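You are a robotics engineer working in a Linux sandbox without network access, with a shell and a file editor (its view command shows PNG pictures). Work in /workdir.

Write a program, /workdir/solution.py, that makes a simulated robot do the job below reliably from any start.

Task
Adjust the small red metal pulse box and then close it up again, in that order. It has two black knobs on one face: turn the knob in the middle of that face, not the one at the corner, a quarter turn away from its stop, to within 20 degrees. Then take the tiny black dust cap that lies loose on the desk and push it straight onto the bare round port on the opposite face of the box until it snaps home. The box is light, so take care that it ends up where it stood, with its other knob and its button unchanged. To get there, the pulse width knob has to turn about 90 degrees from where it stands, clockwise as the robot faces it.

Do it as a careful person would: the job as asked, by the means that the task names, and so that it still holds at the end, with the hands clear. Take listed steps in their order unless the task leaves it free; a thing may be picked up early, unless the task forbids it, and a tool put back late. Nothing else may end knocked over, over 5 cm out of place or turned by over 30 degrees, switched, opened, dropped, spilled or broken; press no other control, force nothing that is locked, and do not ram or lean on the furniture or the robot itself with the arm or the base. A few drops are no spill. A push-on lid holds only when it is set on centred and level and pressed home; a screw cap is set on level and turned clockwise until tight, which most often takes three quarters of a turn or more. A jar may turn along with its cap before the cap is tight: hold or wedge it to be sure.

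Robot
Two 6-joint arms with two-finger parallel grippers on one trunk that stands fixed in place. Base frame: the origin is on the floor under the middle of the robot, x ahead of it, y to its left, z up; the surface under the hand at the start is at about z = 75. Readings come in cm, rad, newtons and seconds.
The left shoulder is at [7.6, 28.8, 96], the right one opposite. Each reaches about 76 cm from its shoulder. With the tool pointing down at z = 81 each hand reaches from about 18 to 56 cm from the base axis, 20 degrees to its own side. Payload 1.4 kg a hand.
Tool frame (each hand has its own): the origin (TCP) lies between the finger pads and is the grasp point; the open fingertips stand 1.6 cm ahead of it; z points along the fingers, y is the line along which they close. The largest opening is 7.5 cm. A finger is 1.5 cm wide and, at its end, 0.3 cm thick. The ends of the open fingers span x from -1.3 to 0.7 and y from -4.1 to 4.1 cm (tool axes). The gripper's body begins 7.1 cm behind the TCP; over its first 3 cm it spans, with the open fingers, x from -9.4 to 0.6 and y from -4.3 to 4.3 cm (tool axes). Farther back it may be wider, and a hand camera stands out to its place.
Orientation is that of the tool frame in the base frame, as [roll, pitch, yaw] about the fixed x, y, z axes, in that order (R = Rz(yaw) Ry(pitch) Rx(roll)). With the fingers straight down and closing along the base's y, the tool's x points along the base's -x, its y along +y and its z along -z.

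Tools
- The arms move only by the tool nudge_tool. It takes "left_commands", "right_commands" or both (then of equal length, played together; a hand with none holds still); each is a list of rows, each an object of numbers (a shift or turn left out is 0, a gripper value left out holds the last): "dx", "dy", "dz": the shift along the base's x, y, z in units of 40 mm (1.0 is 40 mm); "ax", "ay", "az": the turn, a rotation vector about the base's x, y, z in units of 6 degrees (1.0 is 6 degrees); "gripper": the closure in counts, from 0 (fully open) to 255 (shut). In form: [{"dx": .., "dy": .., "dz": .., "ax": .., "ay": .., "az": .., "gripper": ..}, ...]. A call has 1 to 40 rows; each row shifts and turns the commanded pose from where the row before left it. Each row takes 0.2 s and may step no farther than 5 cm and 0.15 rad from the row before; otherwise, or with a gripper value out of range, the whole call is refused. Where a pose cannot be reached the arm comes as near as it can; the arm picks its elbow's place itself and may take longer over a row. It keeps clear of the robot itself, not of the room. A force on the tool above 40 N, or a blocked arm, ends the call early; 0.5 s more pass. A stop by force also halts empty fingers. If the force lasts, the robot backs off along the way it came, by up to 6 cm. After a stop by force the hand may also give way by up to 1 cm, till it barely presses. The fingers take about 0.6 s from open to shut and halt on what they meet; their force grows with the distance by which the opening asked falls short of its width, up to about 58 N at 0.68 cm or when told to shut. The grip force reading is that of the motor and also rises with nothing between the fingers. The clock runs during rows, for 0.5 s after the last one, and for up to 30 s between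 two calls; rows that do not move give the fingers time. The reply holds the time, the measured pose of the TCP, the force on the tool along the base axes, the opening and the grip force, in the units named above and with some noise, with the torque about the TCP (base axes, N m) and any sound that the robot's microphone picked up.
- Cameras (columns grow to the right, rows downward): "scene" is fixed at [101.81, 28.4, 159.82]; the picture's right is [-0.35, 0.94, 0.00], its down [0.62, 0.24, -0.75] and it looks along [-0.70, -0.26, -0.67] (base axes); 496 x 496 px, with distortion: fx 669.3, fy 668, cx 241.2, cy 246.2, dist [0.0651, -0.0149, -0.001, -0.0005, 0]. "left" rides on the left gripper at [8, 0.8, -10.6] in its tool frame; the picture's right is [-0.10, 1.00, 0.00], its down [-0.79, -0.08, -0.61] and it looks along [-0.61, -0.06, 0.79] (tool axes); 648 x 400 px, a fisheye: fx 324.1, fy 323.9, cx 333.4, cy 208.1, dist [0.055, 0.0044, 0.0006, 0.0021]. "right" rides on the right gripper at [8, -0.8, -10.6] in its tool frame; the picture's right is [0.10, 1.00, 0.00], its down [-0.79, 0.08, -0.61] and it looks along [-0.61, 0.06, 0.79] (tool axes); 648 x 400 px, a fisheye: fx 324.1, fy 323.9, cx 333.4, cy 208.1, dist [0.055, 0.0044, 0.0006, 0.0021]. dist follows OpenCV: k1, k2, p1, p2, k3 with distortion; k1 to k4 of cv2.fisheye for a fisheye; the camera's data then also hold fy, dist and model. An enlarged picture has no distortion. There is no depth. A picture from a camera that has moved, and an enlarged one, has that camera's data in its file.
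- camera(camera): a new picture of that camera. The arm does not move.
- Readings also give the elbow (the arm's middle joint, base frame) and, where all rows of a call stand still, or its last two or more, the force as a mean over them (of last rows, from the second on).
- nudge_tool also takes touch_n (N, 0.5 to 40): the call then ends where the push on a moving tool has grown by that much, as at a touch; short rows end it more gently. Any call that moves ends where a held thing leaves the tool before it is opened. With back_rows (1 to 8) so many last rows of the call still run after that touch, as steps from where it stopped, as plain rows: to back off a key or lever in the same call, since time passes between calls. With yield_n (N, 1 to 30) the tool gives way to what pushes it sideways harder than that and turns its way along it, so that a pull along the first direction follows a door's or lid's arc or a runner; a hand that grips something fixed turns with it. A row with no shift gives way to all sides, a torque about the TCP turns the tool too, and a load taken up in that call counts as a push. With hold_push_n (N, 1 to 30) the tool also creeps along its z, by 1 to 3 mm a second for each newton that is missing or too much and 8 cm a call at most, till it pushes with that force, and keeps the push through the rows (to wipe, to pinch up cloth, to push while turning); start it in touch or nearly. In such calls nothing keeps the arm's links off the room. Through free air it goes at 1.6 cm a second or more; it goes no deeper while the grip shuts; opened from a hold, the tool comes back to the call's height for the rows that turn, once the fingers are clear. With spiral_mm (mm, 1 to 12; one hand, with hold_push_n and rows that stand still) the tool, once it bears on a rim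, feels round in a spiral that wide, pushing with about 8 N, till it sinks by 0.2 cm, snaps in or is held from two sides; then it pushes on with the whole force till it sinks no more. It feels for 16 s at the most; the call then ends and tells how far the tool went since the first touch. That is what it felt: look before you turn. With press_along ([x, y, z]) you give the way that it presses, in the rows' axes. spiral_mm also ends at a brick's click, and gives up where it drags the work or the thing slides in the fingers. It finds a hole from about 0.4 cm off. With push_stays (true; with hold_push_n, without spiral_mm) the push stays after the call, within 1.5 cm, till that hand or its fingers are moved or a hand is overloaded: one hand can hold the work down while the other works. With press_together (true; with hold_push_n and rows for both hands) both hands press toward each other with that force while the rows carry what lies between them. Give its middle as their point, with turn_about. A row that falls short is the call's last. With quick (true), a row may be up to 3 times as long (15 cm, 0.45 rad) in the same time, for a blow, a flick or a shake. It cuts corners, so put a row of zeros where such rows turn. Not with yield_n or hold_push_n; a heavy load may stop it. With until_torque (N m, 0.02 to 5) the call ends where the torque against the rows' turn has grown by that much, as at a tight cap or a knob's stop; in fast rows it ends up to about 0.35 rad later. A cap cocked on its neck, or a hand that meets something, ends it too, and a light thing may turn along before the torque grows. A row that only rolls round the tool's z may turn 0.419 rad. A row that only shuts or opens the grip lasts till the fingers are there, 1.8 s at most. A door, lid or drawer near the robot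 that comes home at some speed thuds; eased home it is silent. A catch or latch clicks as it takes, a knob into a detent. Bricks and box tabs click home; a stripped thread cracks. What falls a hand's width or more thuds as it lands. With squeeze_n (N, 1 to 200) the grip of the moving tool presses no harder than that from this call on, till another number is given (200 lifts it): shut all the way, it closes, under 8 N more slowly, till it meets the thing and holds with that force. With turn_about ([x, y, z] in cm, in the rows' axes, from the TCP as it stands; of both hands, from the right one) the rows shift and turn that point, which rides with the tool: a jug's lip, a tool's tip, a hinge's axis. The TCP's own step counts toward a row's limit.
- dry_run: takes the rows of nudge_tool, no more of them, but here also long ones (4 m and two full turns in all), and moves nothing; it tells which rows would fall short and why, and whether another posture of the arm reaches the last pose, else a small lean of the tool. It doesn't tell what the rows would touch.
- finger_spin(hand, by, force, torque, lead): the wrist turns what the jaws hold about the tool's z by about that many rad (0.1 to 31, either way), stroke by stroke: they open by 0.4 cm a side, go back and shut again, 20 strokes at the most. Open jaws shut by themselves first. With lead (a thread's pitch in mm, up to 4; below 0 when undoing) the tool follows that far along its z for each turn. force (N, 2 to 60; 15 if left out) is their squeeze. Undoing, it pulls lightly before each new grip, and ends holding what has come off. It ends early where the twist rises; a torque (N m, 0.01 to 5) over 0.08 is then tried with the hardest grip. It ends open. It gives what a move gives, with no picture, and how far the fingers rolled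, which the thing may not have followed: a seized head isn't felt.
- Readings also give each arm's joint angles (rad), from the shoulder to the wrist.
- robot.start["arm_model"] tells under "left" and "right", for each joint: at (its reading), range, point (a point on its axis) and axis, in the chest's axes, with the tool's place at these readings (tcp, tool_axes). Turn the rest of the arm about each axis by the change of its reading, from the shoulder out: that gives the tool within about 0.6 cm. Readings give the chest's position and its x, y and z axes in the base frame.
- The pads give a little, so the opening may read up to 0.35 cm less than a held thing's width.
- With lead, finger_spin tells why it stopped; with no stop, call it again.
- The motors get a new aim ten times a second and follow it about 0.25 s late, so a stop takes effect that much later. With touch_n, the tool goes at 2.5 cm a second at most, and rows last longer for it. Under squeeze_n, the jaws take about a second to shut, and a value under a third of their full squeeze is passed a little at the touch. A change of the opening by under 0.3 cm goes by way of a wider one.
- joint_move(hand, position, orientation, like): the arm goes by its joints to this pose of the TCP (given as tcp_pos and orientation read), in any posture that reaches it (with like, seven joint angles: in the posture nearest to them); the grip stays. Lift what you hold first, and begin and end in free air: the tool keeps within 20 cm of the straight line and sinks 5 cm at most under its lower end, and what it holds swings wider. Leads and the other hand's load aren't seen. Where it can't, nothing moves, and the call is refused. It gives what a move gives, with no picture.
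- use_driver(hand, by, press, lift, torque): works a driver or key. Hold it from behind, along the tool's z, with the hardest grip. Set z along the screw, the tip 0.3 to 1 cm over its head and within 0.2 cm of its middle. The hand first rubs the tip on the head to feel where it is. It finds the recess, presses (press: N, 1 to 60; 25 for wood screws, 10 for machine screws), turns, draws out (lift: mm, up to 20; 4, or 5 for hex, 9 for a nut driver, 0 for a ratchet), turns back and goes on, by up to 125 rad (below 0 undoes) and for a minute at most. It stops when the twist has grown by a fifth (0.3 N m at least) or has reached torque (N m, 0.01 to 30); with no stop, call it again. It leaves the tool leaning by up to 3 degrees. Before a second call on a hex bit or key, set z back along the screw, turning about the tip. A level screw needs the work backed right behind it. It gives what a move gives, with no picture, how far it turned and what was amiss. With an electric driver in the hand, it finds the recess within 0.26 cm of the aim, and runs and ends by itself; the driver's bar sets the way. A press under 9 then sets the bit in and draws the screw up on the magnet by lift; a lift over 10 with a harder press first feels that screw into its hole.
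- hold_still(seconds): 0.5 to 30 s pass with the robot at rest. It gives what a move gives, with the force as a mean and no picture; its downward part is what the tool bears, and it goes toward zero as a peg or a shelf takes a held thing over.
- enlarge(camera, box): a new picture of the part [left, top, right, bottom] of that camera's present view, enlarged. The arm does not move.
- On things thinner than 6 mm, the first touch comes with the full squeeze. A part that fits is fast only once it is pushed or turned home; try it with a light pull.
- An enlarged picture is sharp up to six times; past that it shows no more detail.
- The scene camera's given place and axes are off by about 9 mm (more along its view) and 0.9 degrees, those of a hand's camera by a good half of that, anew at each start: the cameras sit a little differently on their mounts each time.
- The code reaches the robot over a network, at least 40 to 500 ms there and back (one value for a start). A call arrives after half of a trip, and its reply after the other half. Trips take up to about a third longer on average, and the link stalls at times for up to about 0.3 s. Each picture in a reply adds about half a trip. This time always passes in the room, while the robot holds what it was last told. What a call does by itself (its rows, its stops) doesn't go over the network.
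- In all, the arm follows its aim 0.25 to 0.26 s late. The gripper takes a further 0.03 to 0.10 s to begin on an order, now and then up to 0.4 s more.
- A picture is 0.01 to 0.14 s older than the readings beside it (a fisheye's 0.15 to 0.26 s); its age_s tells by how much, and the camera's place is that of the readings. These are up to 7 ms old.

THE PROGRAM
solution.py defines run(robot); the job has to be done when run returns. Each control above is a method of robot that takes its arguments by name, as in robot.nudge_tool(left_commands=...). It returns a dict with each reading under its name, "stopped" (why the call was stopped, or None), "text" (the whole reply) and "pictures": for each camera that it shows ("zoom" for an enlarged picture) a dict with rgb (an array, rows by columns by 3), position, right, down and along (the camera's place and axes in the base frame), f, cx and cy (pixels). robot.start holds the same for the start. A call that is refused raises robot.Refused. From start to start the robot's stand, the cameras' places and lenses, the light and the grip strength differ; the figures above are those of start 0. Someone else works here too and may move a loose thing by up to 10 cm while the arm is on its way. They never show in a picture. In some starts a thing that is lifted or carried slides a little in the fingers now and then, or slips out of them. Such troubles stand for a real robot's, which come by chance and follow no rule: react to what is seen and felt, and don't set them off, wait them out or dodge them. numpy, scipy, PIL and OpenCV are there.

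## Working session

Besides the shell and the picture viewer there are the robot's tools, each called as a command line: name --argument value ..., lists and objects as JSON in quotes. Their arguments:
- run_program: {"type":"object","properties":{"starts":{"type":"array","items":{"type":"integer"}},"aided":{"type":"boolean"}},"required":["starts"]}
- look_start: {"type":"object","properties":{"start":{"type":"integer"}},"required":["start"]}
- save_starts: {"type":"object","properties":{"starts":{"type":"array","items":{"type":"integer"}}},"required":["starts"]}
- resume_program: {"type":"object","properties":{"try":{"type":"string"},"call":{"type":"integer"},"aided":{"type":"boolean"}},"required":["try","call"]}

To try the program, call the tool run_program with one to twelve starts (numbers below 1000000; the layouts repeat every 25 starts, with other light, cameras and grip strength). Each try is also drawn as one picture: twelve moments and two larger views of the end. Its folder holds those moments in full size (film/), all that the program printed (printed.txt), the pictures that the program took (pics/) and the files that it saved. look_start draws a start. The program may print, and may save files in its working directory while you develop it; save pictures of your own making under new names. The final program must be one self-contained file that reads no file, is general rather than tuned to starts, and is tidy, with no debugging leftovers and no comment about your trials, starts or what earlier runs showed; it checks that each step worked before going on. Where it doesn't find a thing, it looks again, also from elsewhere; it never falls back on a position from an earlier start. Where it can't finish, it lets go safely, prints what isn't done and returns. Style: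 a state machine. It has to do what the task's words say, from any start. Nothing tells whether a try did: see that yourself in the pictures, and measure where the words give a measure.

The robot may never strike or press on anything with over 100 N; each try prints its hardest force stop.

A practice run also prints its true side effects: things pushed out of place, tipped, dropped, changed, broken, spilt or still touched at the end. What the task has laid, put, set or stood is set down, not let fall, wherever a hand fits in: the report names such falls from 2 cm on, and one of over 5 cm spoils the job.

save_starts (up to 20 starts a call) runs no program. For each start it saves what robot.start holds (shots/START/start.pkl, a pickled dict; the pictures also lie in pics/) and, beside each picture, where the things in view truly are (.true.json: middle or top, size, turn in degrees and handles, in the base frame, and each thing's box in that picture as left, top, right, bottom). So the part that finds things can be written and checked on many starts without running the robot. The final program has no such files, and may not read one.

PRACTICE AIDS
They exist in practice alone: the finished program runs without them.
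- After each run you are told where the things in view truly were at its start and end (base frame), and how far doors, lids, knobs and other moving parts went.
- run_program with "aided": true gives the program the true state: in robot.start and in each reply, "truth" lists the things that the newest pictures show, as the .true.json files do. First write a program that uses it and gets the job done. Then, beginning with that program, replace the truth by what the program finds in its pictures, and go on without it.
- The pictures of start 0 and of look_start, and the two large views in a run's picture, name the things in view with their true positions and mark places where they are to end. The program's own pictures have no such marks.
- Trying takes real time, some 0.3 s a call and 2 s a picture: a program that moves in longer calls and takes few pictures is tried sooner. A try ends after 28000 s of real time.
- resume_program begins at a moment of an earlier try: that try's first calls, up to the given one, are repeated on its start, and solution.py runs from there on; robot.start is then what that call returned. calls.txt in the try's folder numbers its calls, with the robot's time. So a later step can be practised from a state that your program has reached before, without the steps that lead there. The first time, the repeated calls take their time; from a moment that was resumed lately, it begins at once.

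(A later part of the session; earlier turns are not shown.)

View /workdir/v/a.png

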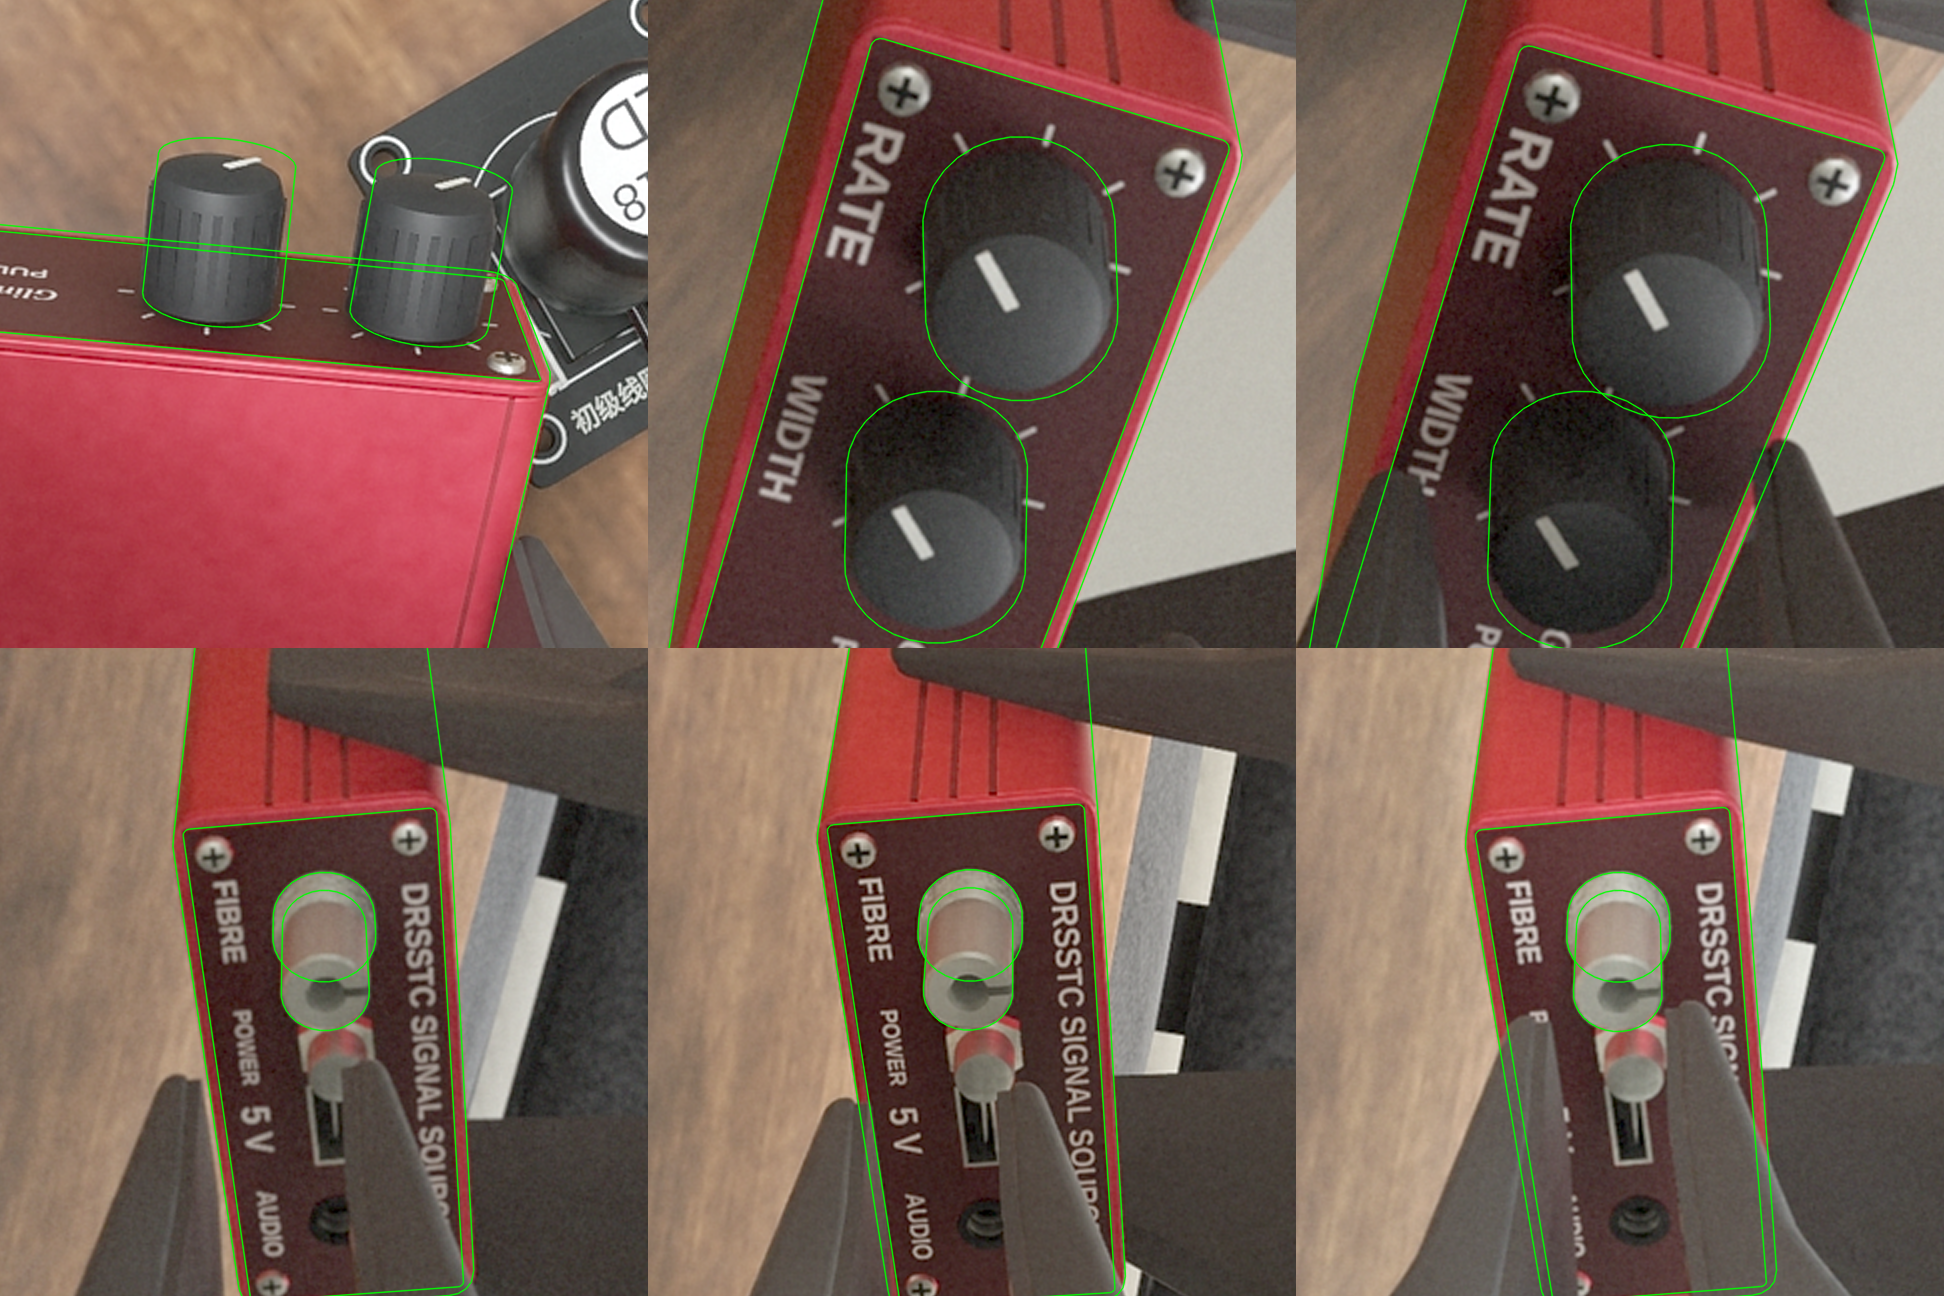

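```bash
cd /workdir && cat build.sh && cat src/a_geom.py && cat src/b_sight.py
```

```text
#!/bin/sh
cd /workdir; cat src/[a-d]_*.py > solution.py; [ "$1" = dbg ] && cat dev/dbg.py >> solution.py; python -m py_compile solution.py && wc -l solution.py
"""Turn the pulse box's middle knob a quarter turn, then push the dust cap onto its port.

The right hand holds the box and tilts it toward the left hand, which works on it. The arms'
readings are too coarse for parts this small, so every approach is steered by the hand cameras:
models of the box, the cap and the fingers are fitted to the edges in enlarged pictures.
Lengths are in cm. A pose "in the hand" is given in that hand's tool frame.
"""
import time

import cv2
import numpy as np
from scipy.ndimage import gaussian_filter1d, map_coordinates
from scipy.spatial.transform import Rotation


# ---------------------------------------------------------------- geometry

def turn(vector):
    return Rotation.from_rotvec(np.array(vector, float)).as_matrix()


def turn_of(matrix):
    return Rotation.from_matrix(matrix).as_rotvec()


def spin(x=0.0, y=0.0, z=0.0):
    """Turn by so many degrees about the fixed x, y and z axes, in that order."""
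    return Rotation.from_euler('xyz', [x, y, z], degrees=True).as_matrix()


def size(vector):
    return float(np.linalg.norm(vector))


def wrap(angle):
    return (angle + 180) % 360 - 180


class Pose:
    def __init__(self, p=(0, 0, 0), R=np.eye(3)):
        self.p, self.R = np.array(p, float), np.array(R, float)

    def __call__(self, points):
        return np.asarray(points, float) @ self.R.T + self.p

    def __matmul__(self, other):
        return Pose(self(other.p), self.R @ other.R)

    def inv(self):
        return Pose(-self.R.T @ self.p, self.R.T)

    def moved(self, shift):
        return Pose(self.p + shift, self.R)

    def stepped(self, step):
        return self @ Pose(step[:3], turn(step[3:]))

    def step_to(self, other):
        change = self.inv() @ other
        return np.r_[change.p, turn_of(change.R)]

    def gap_to(self, other):
        """Distance in cm and angle in degrees."""
        step = self.step_to(other)
        return size(step[:3]), np.degrees(size(step[3:]))


WIDE_OPEN = 7.5
UP = np.array([0.0, 0.0, 1.0])
DOWN = np.diag([-1.0, 1.0, -1.0])


# ---------------------------------------------------------------- shapes, each a list of convex parts

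def slab(x, width, height, corner):
    arc = np.linspace(0, np.pi / 2, 5)
    quarter = np.c_[width / 2 - corner + corner * np.cos(arc), height / 2 - corner + corner * np.sin(arc)]
    rim = np.concatenate([quarter * signs for signs in ((1, 1), (-1, 1), (-1, -1), (1, -1))])
    return np.c_[np.full(len(rim), x), rim]


def lathe(centre, *profile):
    """A round part along x through (y, z) = centre, from (x, radius) pairs."""
    arc = np.linspace(0, 2 * np.pi, 32, endpoint=False)
    return np.concatenate([np.c_[np.full(len(arc), x), centre[0] + r * np.cos(arc), centre[1] + r * np.sin(arc)]
                           for x, r in profile])


def block(xs, ys, zs):
    return np.array([[x, y, z] for x in xs for y in ys for z in zs], float)


def fingertips(opening):
    """Pad and shell of the last 2 cm of both fingers, in the hand."""
    ball = 0.129 * np.array([[np.cos(a) * np.cos(b), np.sin(b), np.sin(a) * np.cos(b)]
                             for a in np.radians([0, 30, 60, 90, 135]) for b in np.radians([-30, 0, 25, 50, 75, 90])])
    pad = np.array([[x, y, z] for x, z in ((0.507, 1.576), (-0.562, 1.576), (-2.34, -0.424), (0.507, -0.424))
                    for y in (0.004, 0.15)])
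    shell = np.r_[ball + [0.471, 0.196, 1.471], ball + [0.471, 0.548, -0.529], [[-0.5, 0.196, 1.5], [-2.4, 0.196, -0.4]]]
    return [(part + [0, opening / 2, 0]) * [1, side, 1] for side in (-1, 1) for part in (pad, shell)]


def fingers(opening):
    """Rough hulls of the whole fingers, in the hand: what they hide."""
    tip, waist, root = block((-0.6, 0.6), (0, 0.35), [1.6]), block((-3.3, 0.6), (0, 0.85), [-1.4]), \
        block((-8, 0.6), (0, 2.4), [-6])
    return [(part + [0, opening / 2, 0]) * [1, side, 1] for side in (-1, 1) for part in (np.r_[tip, waist], np.r_[waist, root])]


# The box's frame has its origin in the middle, x toward the port, y toward the corner knob and z up.
BOX_LENGTH, BOX_WIDTH, BOX_HEIGHT = 4.334, 5.3, 2.258
BOX = np.concatenate([slab(end * BOX_LENGTH / 2, BOX_WIDTH, BOX_HEIGHT, 0.22) for end in (-1, 1)])
KNOB_END, PORT_END = -1, 1
PANELS = {end: slab(end * BOX_LENGTH / 2, 5.173, 2.112, 0.06) for end in (KNOB_END, PORT_END)}
MIDDLE_KNOB, CORNER_KNOB = np.array([-3.25, 0.07, 0.05]), np.array([-3.25, 1.72, 0.05])
PORT = np.array([3.47, -1.68, 0.04])
FITTINGS = {KNOB_END: [lathe(knob[1:], (-2.15, 0.55), (knob[0], 0.52)) for knob in (MIDDLE_KNOB, CORNER_KNOB)],
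            PORT_END: [lathe(PORT[1:], (2.15, 0.42), (PORT[0], 0.36)), lathe((-0.4, 0.05), (2.15, 0.36), (2.9, 0.25))]}

# The cap's frame has its origin between the ends of its two legs, x toward its head and y toward a leg.
CAP_HEIGHT, CAP_WIDTH = 1.1, 0.9
CAP = [lathe((0, 0), (0.7, 0.422), (0.85, 0.45), (1.035, 0.45), (CAP_HEIGHT, 0.405)), lathe((0, 0), (0.496, 0.422), (0.85, 0.422)),
       block((0, 0.6), (0.38, 0.44), (-0.145, 0.145)), block((0, 0.6), (-0.38, -0.44), (-0.145, 0.145))]
CAP_BODY = np.array([0.8, 0.0, 0.0])


# ---------------------------------------------------------------- fitting shapes to pictures

class View:
    """A picture without distortion, and the pose of its camera."""

    def __init__(self, picture, camera):
        self.rgb, self.camera = picture['rgb'].astype(np.float32), camera
        self.f, self.centre = picture['f'], np.array([picture['cx'], picture['cy']])
        red, green, blue = cv2.split(cv2.GaussianBlur(self.rgb, (0, 0), 0.8))
        self.redness = (red - 2 * green + blue) / 5
        self.tint = 150 * self.redness / (red + green + blue + 20)
        self.darkness = -25 * red / (np.median(red) + 12)

    def project(self, points):
        local = (points - self.camera.p) @ self.camera.R
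        return local[..., :2] / np.maximum(local[..., 2:], 0.5) * self.f + self.centre

    def shows(self, pixels, margin=5):
        return ((pixels > margin) & (pixels < np.array(self.rgb.shape[1::-1]) - 1 - margin)).all(-1)

    def sample(self, image, points):
        pixels = self.project(points)
        return map_coordinates(image, [pixels[..., 1], pixels[..., 0]], order=1, mode='nearest')

    def paint(self, parts, scale):
        mask = np.zeros([round(n * scale) for n in self.rgb.shape[:2]], np.uint8)
        for part in parts:
            pixels = np.clip((self.project(part) + 0.5) * scale - 0.5, -4000, 4000)
            cv2.fillConvexPoly(mask, cv2.convexHull((pixels * 16).astype(np.int32)), 1, shift=4)
        return mask > 0


def hull_of(pixels):
    """The closed ring of the hull's corners, the outward normals of its sides and their lengths."""
    ring = cv2.convexHull(pixels.astype(np.float32), returnPoints=False)[:, 0]
    ring = np.r_[ring, ring[0]]
    sides = np.diff(pixels[ring], axis=0)
    lengths = np.linalg.norm(sides, axis=1) + 1e-9
    return ring, np.c_[sides[:, 1], -sides[:, 0]] / lengths[:, None], lengths


def outside_by(pixels, shape):
    ring, normals, _ = hull_of(shape)
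    return (pixels @ normals.T - (shape[ring[:-1]] * normals).sum(1)).max(1)


def outline(view, pose, parts, hiding=(), gap=4.0):
    """Points along the visible silhouette of the parts, and their outward normals in the picture."""
    shapes = [view.project(pose(part)) for part in parts]
    screens = [view.project(part) for part in hiding]
    found = []
    for part, shape in zip(parts, shapes):
        ring, normals, lengths = hull_of(shape)
        way = np.r_[0, np.cumsum(lengths)]
        marks = np.arange(gap / 2, min(way[-1], 6000), gap)
        side = np.searchsorted(way, marks) - 1
        share = ((marks - way[side]) / lengths[side])[:, None]
        points = part[ring[side]] * (1 - share) + part[ring[side + 1]] * share
        pixels = view.project(pose(points))
        keep = view.shows(pixels)
        for other, margin in [(s, 0.3) for s in shapes if s is not shape] + [(s, 3) for s in screens]:
            keep &= outside_by(pixels, other) > margin
        found.append((points[keep], normals[side][keep]))
    return tuple(np.concatenate(column) for column in zip(*found))


def find_edges(image, pixels, normals, reach):
    """Where the image falls most steeply along each normal, and a weight for how clear that fall is."""
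    along = np.arange(-reach - 3, reach + 3.01, 0.5)
    at = pixels[:, None] + normals[:, None] * along[None, :, None]
    fall = -2 * gaussian_filter1d(map_coordinates(image, [at[..., 1], at[..., 0]], order=1, mode='nearest'),
                                  2, axis=1, order=1, mode='nearest')
    merit = fall * np.exp(-0.5 * (along / reach) ** 2)
    merit[:, 1:-1][(fall[:, 1:-1] < fall[:, :-2]) | (fall[:, 1:-1] < fall[:, 2:])] = -1
    merit[:, :6] = merit[:, -6:] = -1
    rows, best = np.arange(len(pixels)), np.clip(merit.argmax(1), 1, len(along) - 2)
    before, peak, after = (fall[rows, best + k] for k in (-1, 0, 1))
    offset = along[best] + 0.25 * np.clip((before - after) / np.minimum(before - 2 * peak + after, -1e-6), -1, 1)
    return pixels + normals * offset[:, None], np.where(merit[rows, best] > 0, np.clip(peak - 0.35, 0, 1), 0)


def align(pose, sights, reaches, spread):
    """Pull a pose onto the edges in one or more pictures.

    A sight is a view, the image to search, and a function that gives the outline to expect at a
    pose. spread tells how far the first pose may be off, along (cm) and about (degrees) its axes.
    Returns the pose and the share of the outline that lies on an edge.
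    """
    first, firmness = pose, 1 / (np.array(spread) * np.r_[1, 1, 1, np.radians([1, 1, 1])]) ** 2
    for reach in reaches:
        marks, weights = [], []
        for view, image, trace in sights:
            points, normals = trace(pose)
            if len(points):
                edge, weight = find_edges(image, view.project(pose(points)), normals, reach)
                marks.append((view, points, normals, edge))
                weights.append(weight)
        if sum(map(len, weights)) < 12:
            return pose, 0.0
        weights, noise = np.concatenate(weights), reach / 2.5

        def misses(trial):
            return np.concatenate([((v.project(trial(p)) - edge) * n).sum(1) for v, p, n, edge in marks])

        for _ in range(2):
            miss = misses(pose)
            slope = np.stack([(misses(pose.stepped(e * 1e-4)) - miss) / 1e-4 for e in np.eye(6)], 1)
            trust = weights / (1 + (miss / noise) ** 2) ** 2 / noise ** 2
            pose = pose.stepped(-np.linalg.solve(slope.T @ (slope * trust[:, None]) + np.diag(firmness),
                                                 slope.T @ (trust * miss) + firmness * first.step_to(pose)))
    return pose, float(np.mean(weights * (np.abs(misses(pose)) < 1.2)))


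def slide(view, pose, image, parts, reach, hiding=(), scale=0.25):
    """Shift a pose across the view, by up to reach, to where the image is highest inside the parts.

    Returns the pose and by how much the image is higher there than just around them.
    """
    small = cv2.resize(image, None, fx=scale, fy=scale, interpolation=cv2.INTER_AREA)
    hidden = view.paint(hiding, scale)
    small = np.where(hidden, 0, small - np.median(small)).astype(np.float32)
    inner = view.paint([pose(part) for part in parts], scale)
    around = (cv2.dilate(inner.astype(np.uint8), np.ones((9, 9), np.uint8)) > 0) & ~inner
    if not inner.any() or not around.any():
        return pose, -np.inf
    left, top, width, height = cv2.boundingRect((inner | around).astype(np.uint8))
    pattern = (inner / inner.sum() - around / around.sum()).astype(np.float32)[top:top + height, left:left + width]
    depth = view.camera.inv()(pose.p)[2]
    pad = int(reach / depth * view.f * scale) + 1
    area = cv2.copyMakeBorder(small, pad, pad, pad, pad, cv2.BORDER_REPLICATE)[top:top + height + 2 * pad,
                                                                               left:left + width + 2 * pad]
    _, contrast, _, at = cv2.minMaxLoc(cv2.matchTemplate(area, pattern, cv2.TM_CCORR))
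    return pose.moved(view.camera.R @ np.r_[(np.array(at) - pad) / scale * depth / view.f, 0]), contrast


def fit_fingers(view):
    """Where the wide open fingers appear in the hand's frame, and the score of the poorer one."""
    def sight(parts):
        def trace(pose):
            points, normals = outline(view, pose, parts, gap=2)
            near_tip = points[:, 2] > -0.1
            return points[near_tip], normals[near_tip]
        return view, view.darkness, trace

    tips, fits = fingertips(WIDE_OPEN), []
    sights = [sight(tips[:2]), sight(tips[2:])]
    for farther in np.arange(-2, 2.1, 0.4):
        seed, _ = slide(view, Pose(view.camera.R[:, 2] * farther), view.darkness, tips, 1.8, scale=0.5)
        pose, _ = align(seed, sights, (10, 8, 6, 4, 3, 3), (1, 1, 1, 0.1, 0.1, 0.1))
        fits.append((pose, min(align(pose, [one], [3], [1e-4] * 6)[1] for one in sights)))
    return max(fits, key=lambda fit: fit[1])


def ends_in_view(view, box):
    ahead = box.inv()(view.camera.p)[0]
    return [end for end in (KNOB_END, PORT_END) if end * ahead > 3.2]


def fit_box(view, guesses, hiding=(), holder=(), reach=0.0):
    """Fit the box near the guesses: as they are, or searched that far across and along the view.

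    hiding: parts in front of it, in the view's frame; holder: fingers on it, in its own frame.
    """
    def trace(box):
        ends, side = ends_in_view(view, box), np.sign(box.inv()(view.camera.p)[1])
        screens = list(hiding) + [box(part) for end in ends for part in FITTINGS[end]]
        screens += [box(part) for part in holder if part[0, 1] * side > 0]
        points, normals = outline(view, box, [BOX], screens, gap=5)
        for end in ends:
            rim, outward = outline(view, box, [PANELS[end]], screens, gap=5)
            points, normals = np.r_[points, rim], np.r_[normals, -outward]
        return points, normals

    def nearer(box, share):
        return box.moved(share * (view.camera.p - box.p))

    def best(seeds, reaches, image=view.tint):
        return max((align(seed, [(view, image, trace)], reaches, (1, 1, 1, 6, 6, 6)) for seed in seeds), key=lambda fit: fit[1])

    if reach:
        seeds = [slide(view, nearer(guess, share), np.clip(view.tint, 4, 11), [BOX], reach, hiding)
                 for guess in guesses for share in (-0.16, -0.08, 0, 0.08, 0.16)]
        guesses = [seed for seed, _ in sorted(seeds, key=lambda seed: -seed[1])[:6]]
    fit = best(guesses, (24, 16, 16, 10, 10, 6, 4, 3))
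    for _ in range(2):
        seeds = [fit[0]] + [nearer(fit[0], share) for share in (-0.06, 0.06)]
        seeds += [fit[0].stepped(np.r_[0, 0, 0, sign * 0.14 * axis]) for axis in np.eye(3) for sign in (-1, 1)]
        fit = max(fit, best(seeds, (20, 12, 8, 5, 3, 3)), key=lambda one: one[1])
    return best([fit[0]], (3, 3, 2, 2), view.redness)


def fit_cap(view, guess, spread, hiding=(), reaches=(10, 7, 5, 4, 3, 3)):
    return align(guess, [(view, view.darkness, lambda cap: outline(view, cap, CAP, hiding, gap=3))], reaches, spread)


def knob_evidence(view, box, hiding):
    """How dark the picture is where the knobs should show; tells the box's two ends apart."""
    knobs = view.paint([box(part) for part in FITTINGS[KNOB_END]], 1)
    knobs &= ~view.paint([box(BOX)] + list(hiding), 1)
    return float(np.mean(view.darkness[knobs] > -14)) if knobs.sum() > 40 else 0.5


def read_pointer(view, box, knob):
    """A knob's white line, in degrees clockwise from the box's top, or None."""
    across, up = np.meshgrid(*[np.arange(-0.7, 0.701, 0.02)] * 2)
    face = view.sample(view.rgb[..., 1], box(knob + np.dstack([0 * up, -across, up])))
    lines = cv2.morphologyEx(cv2.GaussianBlur(face, (0, 0), 1), cv2.MORPH_TOPHAT, np.ones((9, 9), np.uint8))
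    lines[np.hypot(across, up) > 0.52] = 0
    _, labels = cv2.connectedComponents((lines > 0.5 * lines.max()).astype(np.uint8))
    line = labels == labels.flat[lines.argmax()]
    if lines.max() < 12 or line.sum() < 12:
        return None
    points = np.c_[across[line], up[line]]
    middle = np.average(points, axis=0, weights=lines[line])
    spreads, axes = np.linalg.eigh(np.cov(points.T, aweights=lines[line]))
    way = axes[:, 1] * np.sign(axes[:, 1] @ middle)
    if spreads[1] < 4 * spreads[0] or size(middle - 0.26 * way) > 0.16:
        return None
    return float(np.degrees(np.arctan2(*way)))


# ---------------------------------------------------------------- searching the desk

DESK = 75.0
PLAN_STEP = 0.1
PLAN_X, PLAN_Y = np.meshgrid(np.arange(15, 70, PLAN_STEP), np.arange(-40, 40, PLAN_STEP), indexing='ij')


def red_patches(plan):
    """Middles of the red patches that are about as large as the box, the largest first."""
    red, green, blue = cv2.split(cv2.GaussianBlur(plan, (0, 0), 1.5))
    mask = ((red - 2 * green + blue > 25) & (red > 1.9 * green)).astype(np.uint8)
    _, _, stats, middles = cv2.connectedComponentsWithStats(cv2.morphologyEx(mask, cv2.MORPH_OPEN, np.ones((9, 9), np.uint8)))
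    areas = stats[1:, cv2.CC_STAT_AREA] * PLAN_STEP ** 2
    cells = [tuple(middles[1 + k, ::-1].astype(int)) for k in np.argsort(-areas) if 4 < areas[k] < 90]
    return [np.array([PLAN_X[cell], PLAN_Y[cell]]) for cell in cells]


def dark_spots(plan):
    """Middles of the small dark spots with bare desk around them, the clearest first."""
    red = plan[..., 0]
    spot, smooth = cv2.GaussianBlur(red, (0, 0), 2), cv2.GaussianBlur(red, (0, 0), 1.5)
    ring = np.sort([np.roll(smooth, (round(14 * np.cos(a)), round(14 * np.sin(a))), (0, 1))
                    for a in np.linspace(0, 2 * np.pi, 20, endpoint=False)], axis=0)
    merit = ((ring[0] + ring[4]) / 2 - spot) / (ring[10] + 15)
    peaks = (merit > 0.15) & (merit == cv2.dilate(merit, np.ones((21, 21), np.uint8))) & (spot > 1)
    cells = sorted(map(tuple, np.argwhere(peaks)), key=lambda cell: -merit[cell])
    return [np.array([PLAN_X[cell], PLAN_Y[cell]]) for cell in cells]
```

```bash
cd /workdir && cat src/c_arm.py && cat src/d_job.py
```

```text
# ---------------------------------------------------------------- the arms

class Trouble(Exception):
    """A step did not work."""


class Blocked(Trouble):
    """The arm was stopped on its way."""


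class Slipped(Trouble):
    """A hand lost what it held."""

    def __init__(self, arm):
        super().__init__(f'the {arm.name} hand lost what it held')
        self.arm = arm


class Linkage:
    """An arm's kinematics, from the robot's own model."""
    MOVING = [0, 1, 3, 4, 5, 6]

    def __init__(self, start, name):
        model, chest = start['arm_model'][name], Pose(start['chest position'], np.array(start['chest axes']).T)
        self.rest, self.limits = np.array(model['at'])[self.MOVING], np.array(model['range'])[self.MOVING]
        self.points = chest(np.array(model['point'])[self.MOVING])
        axes = np.array(model['axis'])[self.MOVING] @ chest.R.T
        self.axes = axes / np.linalg.norm(axes, axis=1)[:, None]
        self.tool = Pose(chest(model['tcp']), turn(turn_of(chest.R @ np.array(model['tool_axes']).T)))

    def forward(self, joints):
        """The tool's pose and the Jacobian."""
        frame, axes, points = Pose(), [], []
        for axis, point, angle in zip(self.axes, self.points, joints - self.rest):
            axes.append(frame.R @ axis)
            points.append(frame(point))
            rotation = turn(axis * angle)
            frame = frame @ Pose(point - rotation @ point, rotation)
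        tool = frame @ self.tool
        return tool, np.r_[np.cross(axes, tool.p - np.array(points)).T, np.array(axes).T]

    def inverse(self, goal, joints=None):
        """The joint angles for a pose, or None."""
        joints, scale = self.rest if joints is None else joints, np.array([1, 1, 1, 20, 20, 20.0])
        for _ in range(40):
            tool, jacobian = self.forward(joints)
            miss, jacobian = np.r_[goal.p - tool.p, turn_of(goal.R @ tool.R.T)] * scale, jacobian * scale[:, None]
            if size(miss) < 1e-3:
                return joints
            step = np.linalg.solve(jacobian.T @ jacobian + 1e-3 * np.eye(6), jacobian.T @ miss)
            joints = joints + step * min(1, 0.3 / max(np.abs(step).max(), 1e-9))
        return None

    def leeway(self, goal):
        """Degrees that the tightest joint has to spare at a pose; a stretched elbow counts as tight."""
        joints = self.inverse(goal)
        if joints is None:
            return -180.0
        return float(np.degrees(min(np.r_[joints - self.limits[:, 0], self.limits[:, 1] - joints].min(),
                                    joints[2] - 0.5)))


class Arm:
    """One arm with its gripper and its camera. All moves are relative to the present reading."""

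    def __init__(self, rig, name):
        self.rig, self.name, self.linkage = rig, name, Linkage(rig.robot.start, name)
        self.lens = rig.robot.start['pictures'][name]
        axes = np.c_[self.lens['right'], self.lens['down'], self.lens['along']]
        self.listed_mount = self.tool.inv() @ Pose(self.lens['position'], turn(turn_of(axes)))
        self.mount = self.listed_mount
        self.least_width = None

    @property
    def tool(self):
        reading = self.rig.reading
        return Pose(reading[self.name + '_tcp_pos'], Rotation.from_euler('xyz', reading[self.name + '_orientation']).as_matrix())

    @property
    def width(self):
        return self.rig.reading[self.name + '_width']

    @property
    def joints(self):
        return np.array(self.rig.reading[self.name + '_joint angles'])[Linkage.MOVING]

    def send(self, rows, **options):
        """Play rows; returns why they were stopped, if a stop was asked for."""
        for first in range(0, len(rows), 40):
            stopped = self.rig.call('nudge_tool', self, **{self.name + '_commands': rows[first:first + 40]}, **options)
            if stopped and options.keys() & {'touch_n', 'hold_push_n', 'until_torque'}:
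                return stopped
            if stopped:
                raise Blocked(f'the {self.name} arm: {stopped}')
        return None

    def follow(self, path, **options):
        steps = [np.r_[(b.p - a.p) / 4, np.degrees(turn_of(b.R @ a.R.T)) / 6] for a, b in zip(path, path[1:])]
        return self.send([dict(zip(('dx', 'dy', 'dz', 'ax', 'ay', 'az'), step.tolist())) for step in steps], **options)

    def line(self, goal, stride=1.5, **options):
        start = self.tool
        shift, rotation = goal.p - start.p, turn_of(goal.R @ start.R.T)
        rows = int(max(size(shift) / stride, size(rotation) / 0.08)) + 1
        return self.follow([Pose(start.p + shift * t, turn(rotation * t) @ start.R) for t in np.linspace(0, 1, rows + 1)], **options)

    def sweep(self, goal):
        """A longer move, along which the joints turn evenly."""
        first, last = self.linkage.inverse(self.tool, self.joints), self.linkage.inverse(goal)
        if first is None or last is None:
            raise Trouble(f'the {self.name} arm cannot reach {goal.p.round(1)}')
        rows = int(np.abs(last - first).sum() / 0.12) + 1
        self.follow([self.linkage.forward(first + (last - first) * t)[0] for t in np.linspace(0, 1, rows + 1)])

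    def settle(self, goal, within=0.15, **options):
        """Repeat a move until the soft joints have really got there."""
        for _ in range(10):
            distance, angle = self.tool.gap_to(goal)
            if distance < within and angle < 0.3 + 5 * within:
                return None
            stopped = self.line(goal, **options)
            if stopped:
                return stopped
        return None

    def open(self, width=WIDE_OPEN):
        self.least_width = None
        self.send([{'gripper': round(255 * (1 - width / WIDE_OPEN))}])

    def close(self, force):
        self.send([{'gripper': 255}, {}, {}], squeeze_n=force)

    def pixels_of(self, points):
        """Where points in the hand's frame lie in the whole fisheye picture."""
        local, lens = self.mount.inv()(points), self.lens
        radius = np.maximum(np.linalg.norm(local[..., :2], axis=-1, keepdims=True), 1e-9)
        angle = np.arctan2(radius, local[..., 2:])
        angle = angle * np.polyval(np.r_[lens['dist'][3::-1], 1], angle ** 2)
        return local[..., :2] / radius * angle * [lens['f'], lens['fy']] + [lens['cx'], lens['cy']]

    def look(self, point, radius):
        """An enlarged view, in the hand's frame, of that many cm around a point."""
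        height, width = self.lens['rgb'].shape[:2]
        half = int(np.clip(self.lens['f'] * radius / size(point - self.mount.p), width / 12, height / 2 - 1))
        u, v = np.clip(self.pixels_of(np.array(point, float)), half, [width - half, height - half]).astype(int).tolist()
        time.sleep(0.35)
        reply = self.rig.robot.enlarge(camera=self.name, box=[u - half, v - half, u + half, v + half])
        return View(reply['pictures']['zoom'], self.mount)

    def survey(self, height):
        """The whole picture, redrawn as a plan of the plane at that height (see PLAN_X and PLAN_Y)."""
        time.sleep(0.35)
        picture = self.rig.robot.camera(camera=self.name)['pictures'][self.name]['rgb'].astype(np.float32)
        points = self.tool.inv()(np.dstack([PLAN_X, PLAN_Y, np.full_like(PLAN_X, height)]))
        pixels = self.pixels_of(points).astype(np.float32)
        pixels[self.mount.inv()(points)[..., 2] < 3] = -1
        return cv2.remap(picture, pixels, None, cv2.INTER_LINEAR, borderValue=0)


class Rig:
    """The robot, its newest reading and its two arms."""

    def __init__(self, robot):
        self.robot, self.reading = robot, robot.start
        self.left, self.right = Arm(self, 'left'), Arm(self, 'right')

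    def call(self, control, mover, **arguments):
        try:
            self.reading = getattr(self.robot, control)(**arguments)
        except self.robot.Refused as refusal:
            raise Trouble(f'the {mover.name} arm refused: {refusal}') from None
        for arm in (self.right, self.left):
            if arm.least_width is not None and arm.width < arm.least_width:
                arm.least_width = None
                raise Slipped(arm)
        return self.reading['stopped']


# ---------------------------------------------------------------- the job

BOX_GRASP = Pose([-0.3, 0, 0.8], DOWN)                                   # the right tool in the box's frame
FACING_KNOBS = np.array([[0, 0, 1], [1, 0, 0], [0, 1, 0]], float)        # the left tool's axes in the box's frame
STANDING = np.array([[0, 1, 0], [0, 0, 1], [1, 0, 0]], float)            # a cap on its legs, in the base frame
STAGE_HEIGHT, STAGE_TILT = 3.9, 35
STROKE = 46
GOOD_FIT = 0.68


def at_knob(roll, back=0.0):
    """The left tool on the middle knob, or drawn back from it, in the box's frame."""
    return Pose(MIDDLE_KNOB, FACING_KNOBS @ spin(z=roll)) @ Pose([-0.08, 0, -1.0 - back])


def upright(cap):
    """The cap's frame in the hand, rolled so that its z lies along the fingers' closing line."""
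    along = cap.R[:, 0]
    across = np.cross([0, 1, 0], along)
    across /= size(across)
    return Pose(cap.p, np.c_[along, across, np.cross(along, across)])


class Job:
    def __init__(self, robot):
        self.rig = Rig(robot)
        self.left, self.right = self.rig.left, self.rig.right
        self.box = None          # where the box stands on the desk, by the right arm's readings
        self.home = None         # where it stood when it was first taken
        self.held_box = None     # the box in the right hand
        self.skew = Pose()       # takes the right arm's readings to the left arm's
        self.cap = None          # where the cap is on the desk, by the left arm's readings
        self.held_cap = None     # the cap in the left hand
        self.knob_goal = None

    def run(self):
        state = self.find_box
        while state:
            state = state()

    # ---- looking

    def calibrate(self, arm):
        """Correct the camera's listed place by where it sees its own fingertips."""
        if arm.mount is not arm.listed_mount:
            return
        arm.open()
        start = arm.tool
        for shift in ((0, 0, 0), (-3, 0, 1), (0, 2, 2), (0, -2, 2), (-5, 3, 4), (3, 0, 4)):
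            arm.settle(start.moved(shift), 0.8)
            offset, score = fit_fingers(arm.look([0, 0, 1], 6))
            if score > 0.7:
                arm.mount = offset.inv() @ arm.listed_mount
                return
        raise Trouble(f'the {arm.name} camera does not show its fingertips clearly')

    def see_box(self, arm, guess, radius, holder=()):
        """The box in that hand's frame, found near a guess."""
        view, hiding = arm.look(guess.p, radius), fingers(arm.width)
        box, score = fit_box(view, [guess], hiding, holder)
        if score < 0.8:
            ray = (guess.p - arm.mount.p) / size(guess.p - arm.mount.p)
            guesses = [Pose(guess.p, turn(ray * angle) @ guess.R) for angle in (0, -0.17, 0.17)]
            box, score = max((box, score), fit_box(view, guesses, hiding, holder, radius / 2), key=lambda fit: fit[1])
        if score < GOOD_FIT:
            raise Trouble(f'the {arm.name} camera does not show the box clearly')
        self.view = view
        return box

    def see_held_box(self):
        self.held_box = self.see_box(self.right, self.held_box, 4.8)

    def expected_box(self):
        return self.left.tool.inv() @ self.skew @ self.right.tool @ self.held_box

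    def see_presented_box(self, radius=4.2):
        box = self.see_box(self.left, self.expected_box(), radius, [self.held_box.inv()(part) for part in fingers(BOX_WIDTH)])
        self.skew = self.left.tool @ box @ (self.right.tool @ self.held_box).inv()
        return box

    def steer(self, goal, within):
        """Bring the left tool to a pose in the box's frame, looking after each move."""
        for _ in range(5):
            self.left.settle(self.left.tool @ self.expected_box() @ goal, within / 2)
            box = self.see_presented_box()
            distance, angle = (box @ goal).gap_to(Pose())
            if distance < within and angle < 1 + 10 * within:
                return box
        raise Trouble('the left hand does not settle in front of the box')

    # ---- the box

    def park_left(self):
        self.left.sweep(Pose([31, self.box.p[1] + 27, DESK + 14], DOWN))

    def find_box(self):
        for xy in red_patches(self.right.survey(DESK + 2))[:3]:
            to_hand = self.right.tool.inv()
            guesses = [to_hand @ Pose([*xy, DESK + BOX_HEIGHT / 2], spin(z=yaw)) for yaw in range(0, 180, 15)]
            view, hiding = self.right.look(guesses[0].p, 7), fingers(self.right.width)
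            box, score = fit_box(view, guesses, hiding, reach=3)
            box = max(box, box @ Pose(R=spin(z=180)), key=lambda way: knob_evidence(view, way, hiding))
            box, score = max((box, score), fit_box(view, [box], hiding), key=lambda fit: fit[1])
            if score > 0.6:
                self.box = self.right.tool @ box
                return self.take_box
        raise Trouble('the box was not found')

    def take_box(self):
        right = self.right
        self.park_left()
        right.sweep(Pose(self.box.p + 7 * UP, self.box.R @ DOWN))
        self.calibrate(right)
        for above, radius in ((6, 6), (2.8, 5), (1, 4.8), (0, 4.8)):
            if above < 6 and right.settle(self.box @ BOX_GRASP.moved(above * UP), 0.12, **({'touch_n': 12} if above < 1 else {})):
                print('touch while taking the box')
            self.box = right.tool @ self.see_box(right, right.tool.inv() @ self.box, radius)
        self.home = self.home or self.box
        self.held_box = right.tool.inv() @ self.box
        right.close(200)
        if abs(right.width - BOX_WIDTH) > 0.4:
            raise Trouble('the box is not in the fingers')
        right.least_width = BOX_WIDTH - 0.8
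        self.see_held_box()
        return self.present_knobs if self.knob_goal is None else self.present_port

    def present(self, attitudes, works):
        """Hold the box over its place, turned so that both arms have the most joint travel to spare."""
        def leeway(box):
            return min([self.right.linkage.leeway(box @ self.held_box.inv())] +
                       [self.left.linkage.leeway(box @ tool) for tool in works])

        stage = max((Pose(self.box.p + STAGE_HEIGHT * UP, attitude) for attitude in attitudes), key=leeway)
        print('stage', stage, leeway(stage))
        self.right.line(self.right.tool.moved(2.8 * UP))
        self.right.sweep(stage @ self.held_box.inv())
        self.right.settle(stage @ self.held_box.inv(), 0.3)
        self.see_held_box()

    def put_box(self):
        right = self.right
        right.sweep(self.home.moved(3.2 * UP) @ self.held_box.inv())
        self.see_held_box()
        right.settle(self.home.moved(0.7 * UP) @ self.held_box.inv(), 0.1)
        right.line(self.home.moved(-0.8 * UP) @ self.held_box.inv(), 0.3, touch_n=5)
        right.open()
        self.box = right.tool @ self.see_box(right, self.held_box, 4.8)
        print('put', self.box.gap_to(self.home))
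        right.line(right.tool.moved(6 * UP))

    # ---- the knob

    def present_knobs(self):
        self.calibrate(self.left)
        self.present([spin(roll, STAGE_TILT, yaw) for yaw in range(-80, -19, 10) for roll in (-10, -5, 0)],
                     [at_knob(-STROKE / 2), at_knob(STROKE / 2), at_knob(0, 7)])
        self.left.open(1.9)
        self.left.sweep(self.left.tool @ self.expected_box() @ at_knob(0, 7))
        self.see_presented_box(6.5)
        return self.turn_knob

    def turn_knob(self):
        box = self.steer(at_knob(-STROKE / 2, 2.5), 0.5)
        for _ in range(6):
            pointer = read_pointer(self.view, box, MIDDLE_KNOB)
            if self.knob_goal is None:
                self.knob_goal = pointer + 90
            missing = wrap(self.knob_goal - pointer)
            print('pointer', pointer, read_pointer(self.view, box, CORNER_KNOB))
            if abs(missing) < 6:
                break
            stroke = np.clip(missing, -STROKE, STROKE)
            self.steer(at_knob(-stroke / 2, 1.2), 0.15)
            self.steer(at_knob(-stroke / 2), 0.15)
            self.left.close(15)
            start, pivot = self.left.tool, Pose([0.08, 0, 0])
            self.left.follow([start @ pivot @ Pose(R=spin(z=angle)) @ pivot.inv() for angle in np.linspace(0, stroke, 16)])
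            self.see_presented_box()
            self.left.open(1.9)
            self.left.line(self.left.tool @ Pose([0, 0, -2]))
            box = self.see_presented_box()
        self.left.line(self.left.tool @ Pose([0, 0, -6]))
        self.park_left()
        self.put_box()
        return self.find_cap

    # ---- the cap

    def see_cap(self, guesses, radius):
        left = self.left
        view, hiding = left.look(guesses[0](CAP_BODY), radius), fingers(left.width)
        dark, fits = np.clip(view.darkness, -22, -10), []
        for guess in guesses:
            for share in (-0.08, 0, 0.08):
                seed, _ = slide(view, guess.moved(share * (view.camera.p - guess.p)), dark, CAP, radius / 2, hiding=hiding)
                fits.append(fit_cap(view, seed, (1, 1, 1, 20, 3, 3), hiding))
        cap, score = max(fits, key=lambda fit: fit[1])
        return (cap if score > 0.65 else None)

    def find_cap(self):
        left = self.left
        left.open()
        left.sweep(Pose([34, self.home.p[1] + 18, DESK + 16], DOWN))
        for xy in dark_spots(left.survey(DESK + 0.6))[:4]:
            cap = self.see_cap([left.tool.inv() @ Pose([*xy, DESK], spin(z=yaw) @ STANDING) for yaw in range(0, 180, 30)], 3)
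            if cap:
                self.cap = left.tool @ cap
                return self.take_cap
        raise Trouble('the cap was not found')

    def take_cap(self):
        left, lean = self.left, 20
        left.open(2.4)
        axes = spin(y=-lean) @ DOWN
        left.sweep(Pose(self.cap.p + 4 * UP, axes) @ Pose([0, 0, -1.6]))
        for above in (None, 1.6, 0.5, 0):
            if above is not None:
                tilt = np.cross(UP, self.cap.R[:, 0])
                left.settle(Pose(self.cap([0.5 + above, 0, 0]), turn(tilt) @ axes) @ Pose([0, 0, -1.6]), 0.06)
            self.cap = left.tool @ self.see_cap([left.tool.inv() @ self.cap], 4 if above is None else 2.4)
        self.held_cap = left.tool.inv() @ self.cap
        left.close(30)
        left.least_width = 0.3
        self.held_cap.p[1] = 0
        self.see_held_cap()
        left.line(left.tool.moved(2 * UP))
        self.see_held_cap()
        return self.take_box_again

    def see_held_cap(self):
        view = self.left.look(self.held_cap.p, 2.4)
        cap, score = fit_cap(view, self.held_cap, (0.1, 0.1, 0.1, 20, 5, 5), fingertips(CAP_WIDTH))
        self.held_cap = cap

    def take_box_again(self):
        self.park_left = lambda: None
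        return self.take_box

    def at_port(self, gap, roll=8):
        return Pose(PORT + [gap, 0, 0], spin(roll)) @ upright(self.held_cap).inv()

    def present_port(self):
        self.present([spin(roll, -STAGE_TILT, yaw) for yaw in range(90, 141, 10) for roll in (-10, 0, 10)],
                     [self.at_port(-1), self.at_port(6)])
        self.left.line(self.left.tool.moved(6 * UP))
        self.left.sweep(self.left.tool @ self.expected_box() @ self.at_port(6))
        self.see_presented_box(6.5)
        return self.push_cap

    def push_cap(self):
        left = self.left
        self.steer(self.at_port(2.5), 0.4)
        self.see_held_cap()
        self.steer(self.at_port(0.8), 0.1)
        self.see_held_box()
        self.steer(self.at_port(0.25), 0.06)
        self.right.look(self.held_box(PORT), 2)
        way = left.tool.R @ -self.held_cap.R[:, 0]
        for _ in range(6):
            left.line(left.tool.moved(0.4 * way), 0.1)
            box = self.see_presented_box()
            print('cap in box', box.inv() @ upright(self.held_cap))
            self.right.look(self.held_box(PORT), 2)
        left.open(1.7)
        self.see_presented_box()
        left.line(left.tool.moved(-3 * way))
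        self.see_presented_box()
        self.right.look(self.held_box(PORT), 2)
        left.line(left.tool.moved(-4 * way))
        del self.park_left
        self.park_left()
        self.put_box()


def run(robot):
    Job(robot).run()
```

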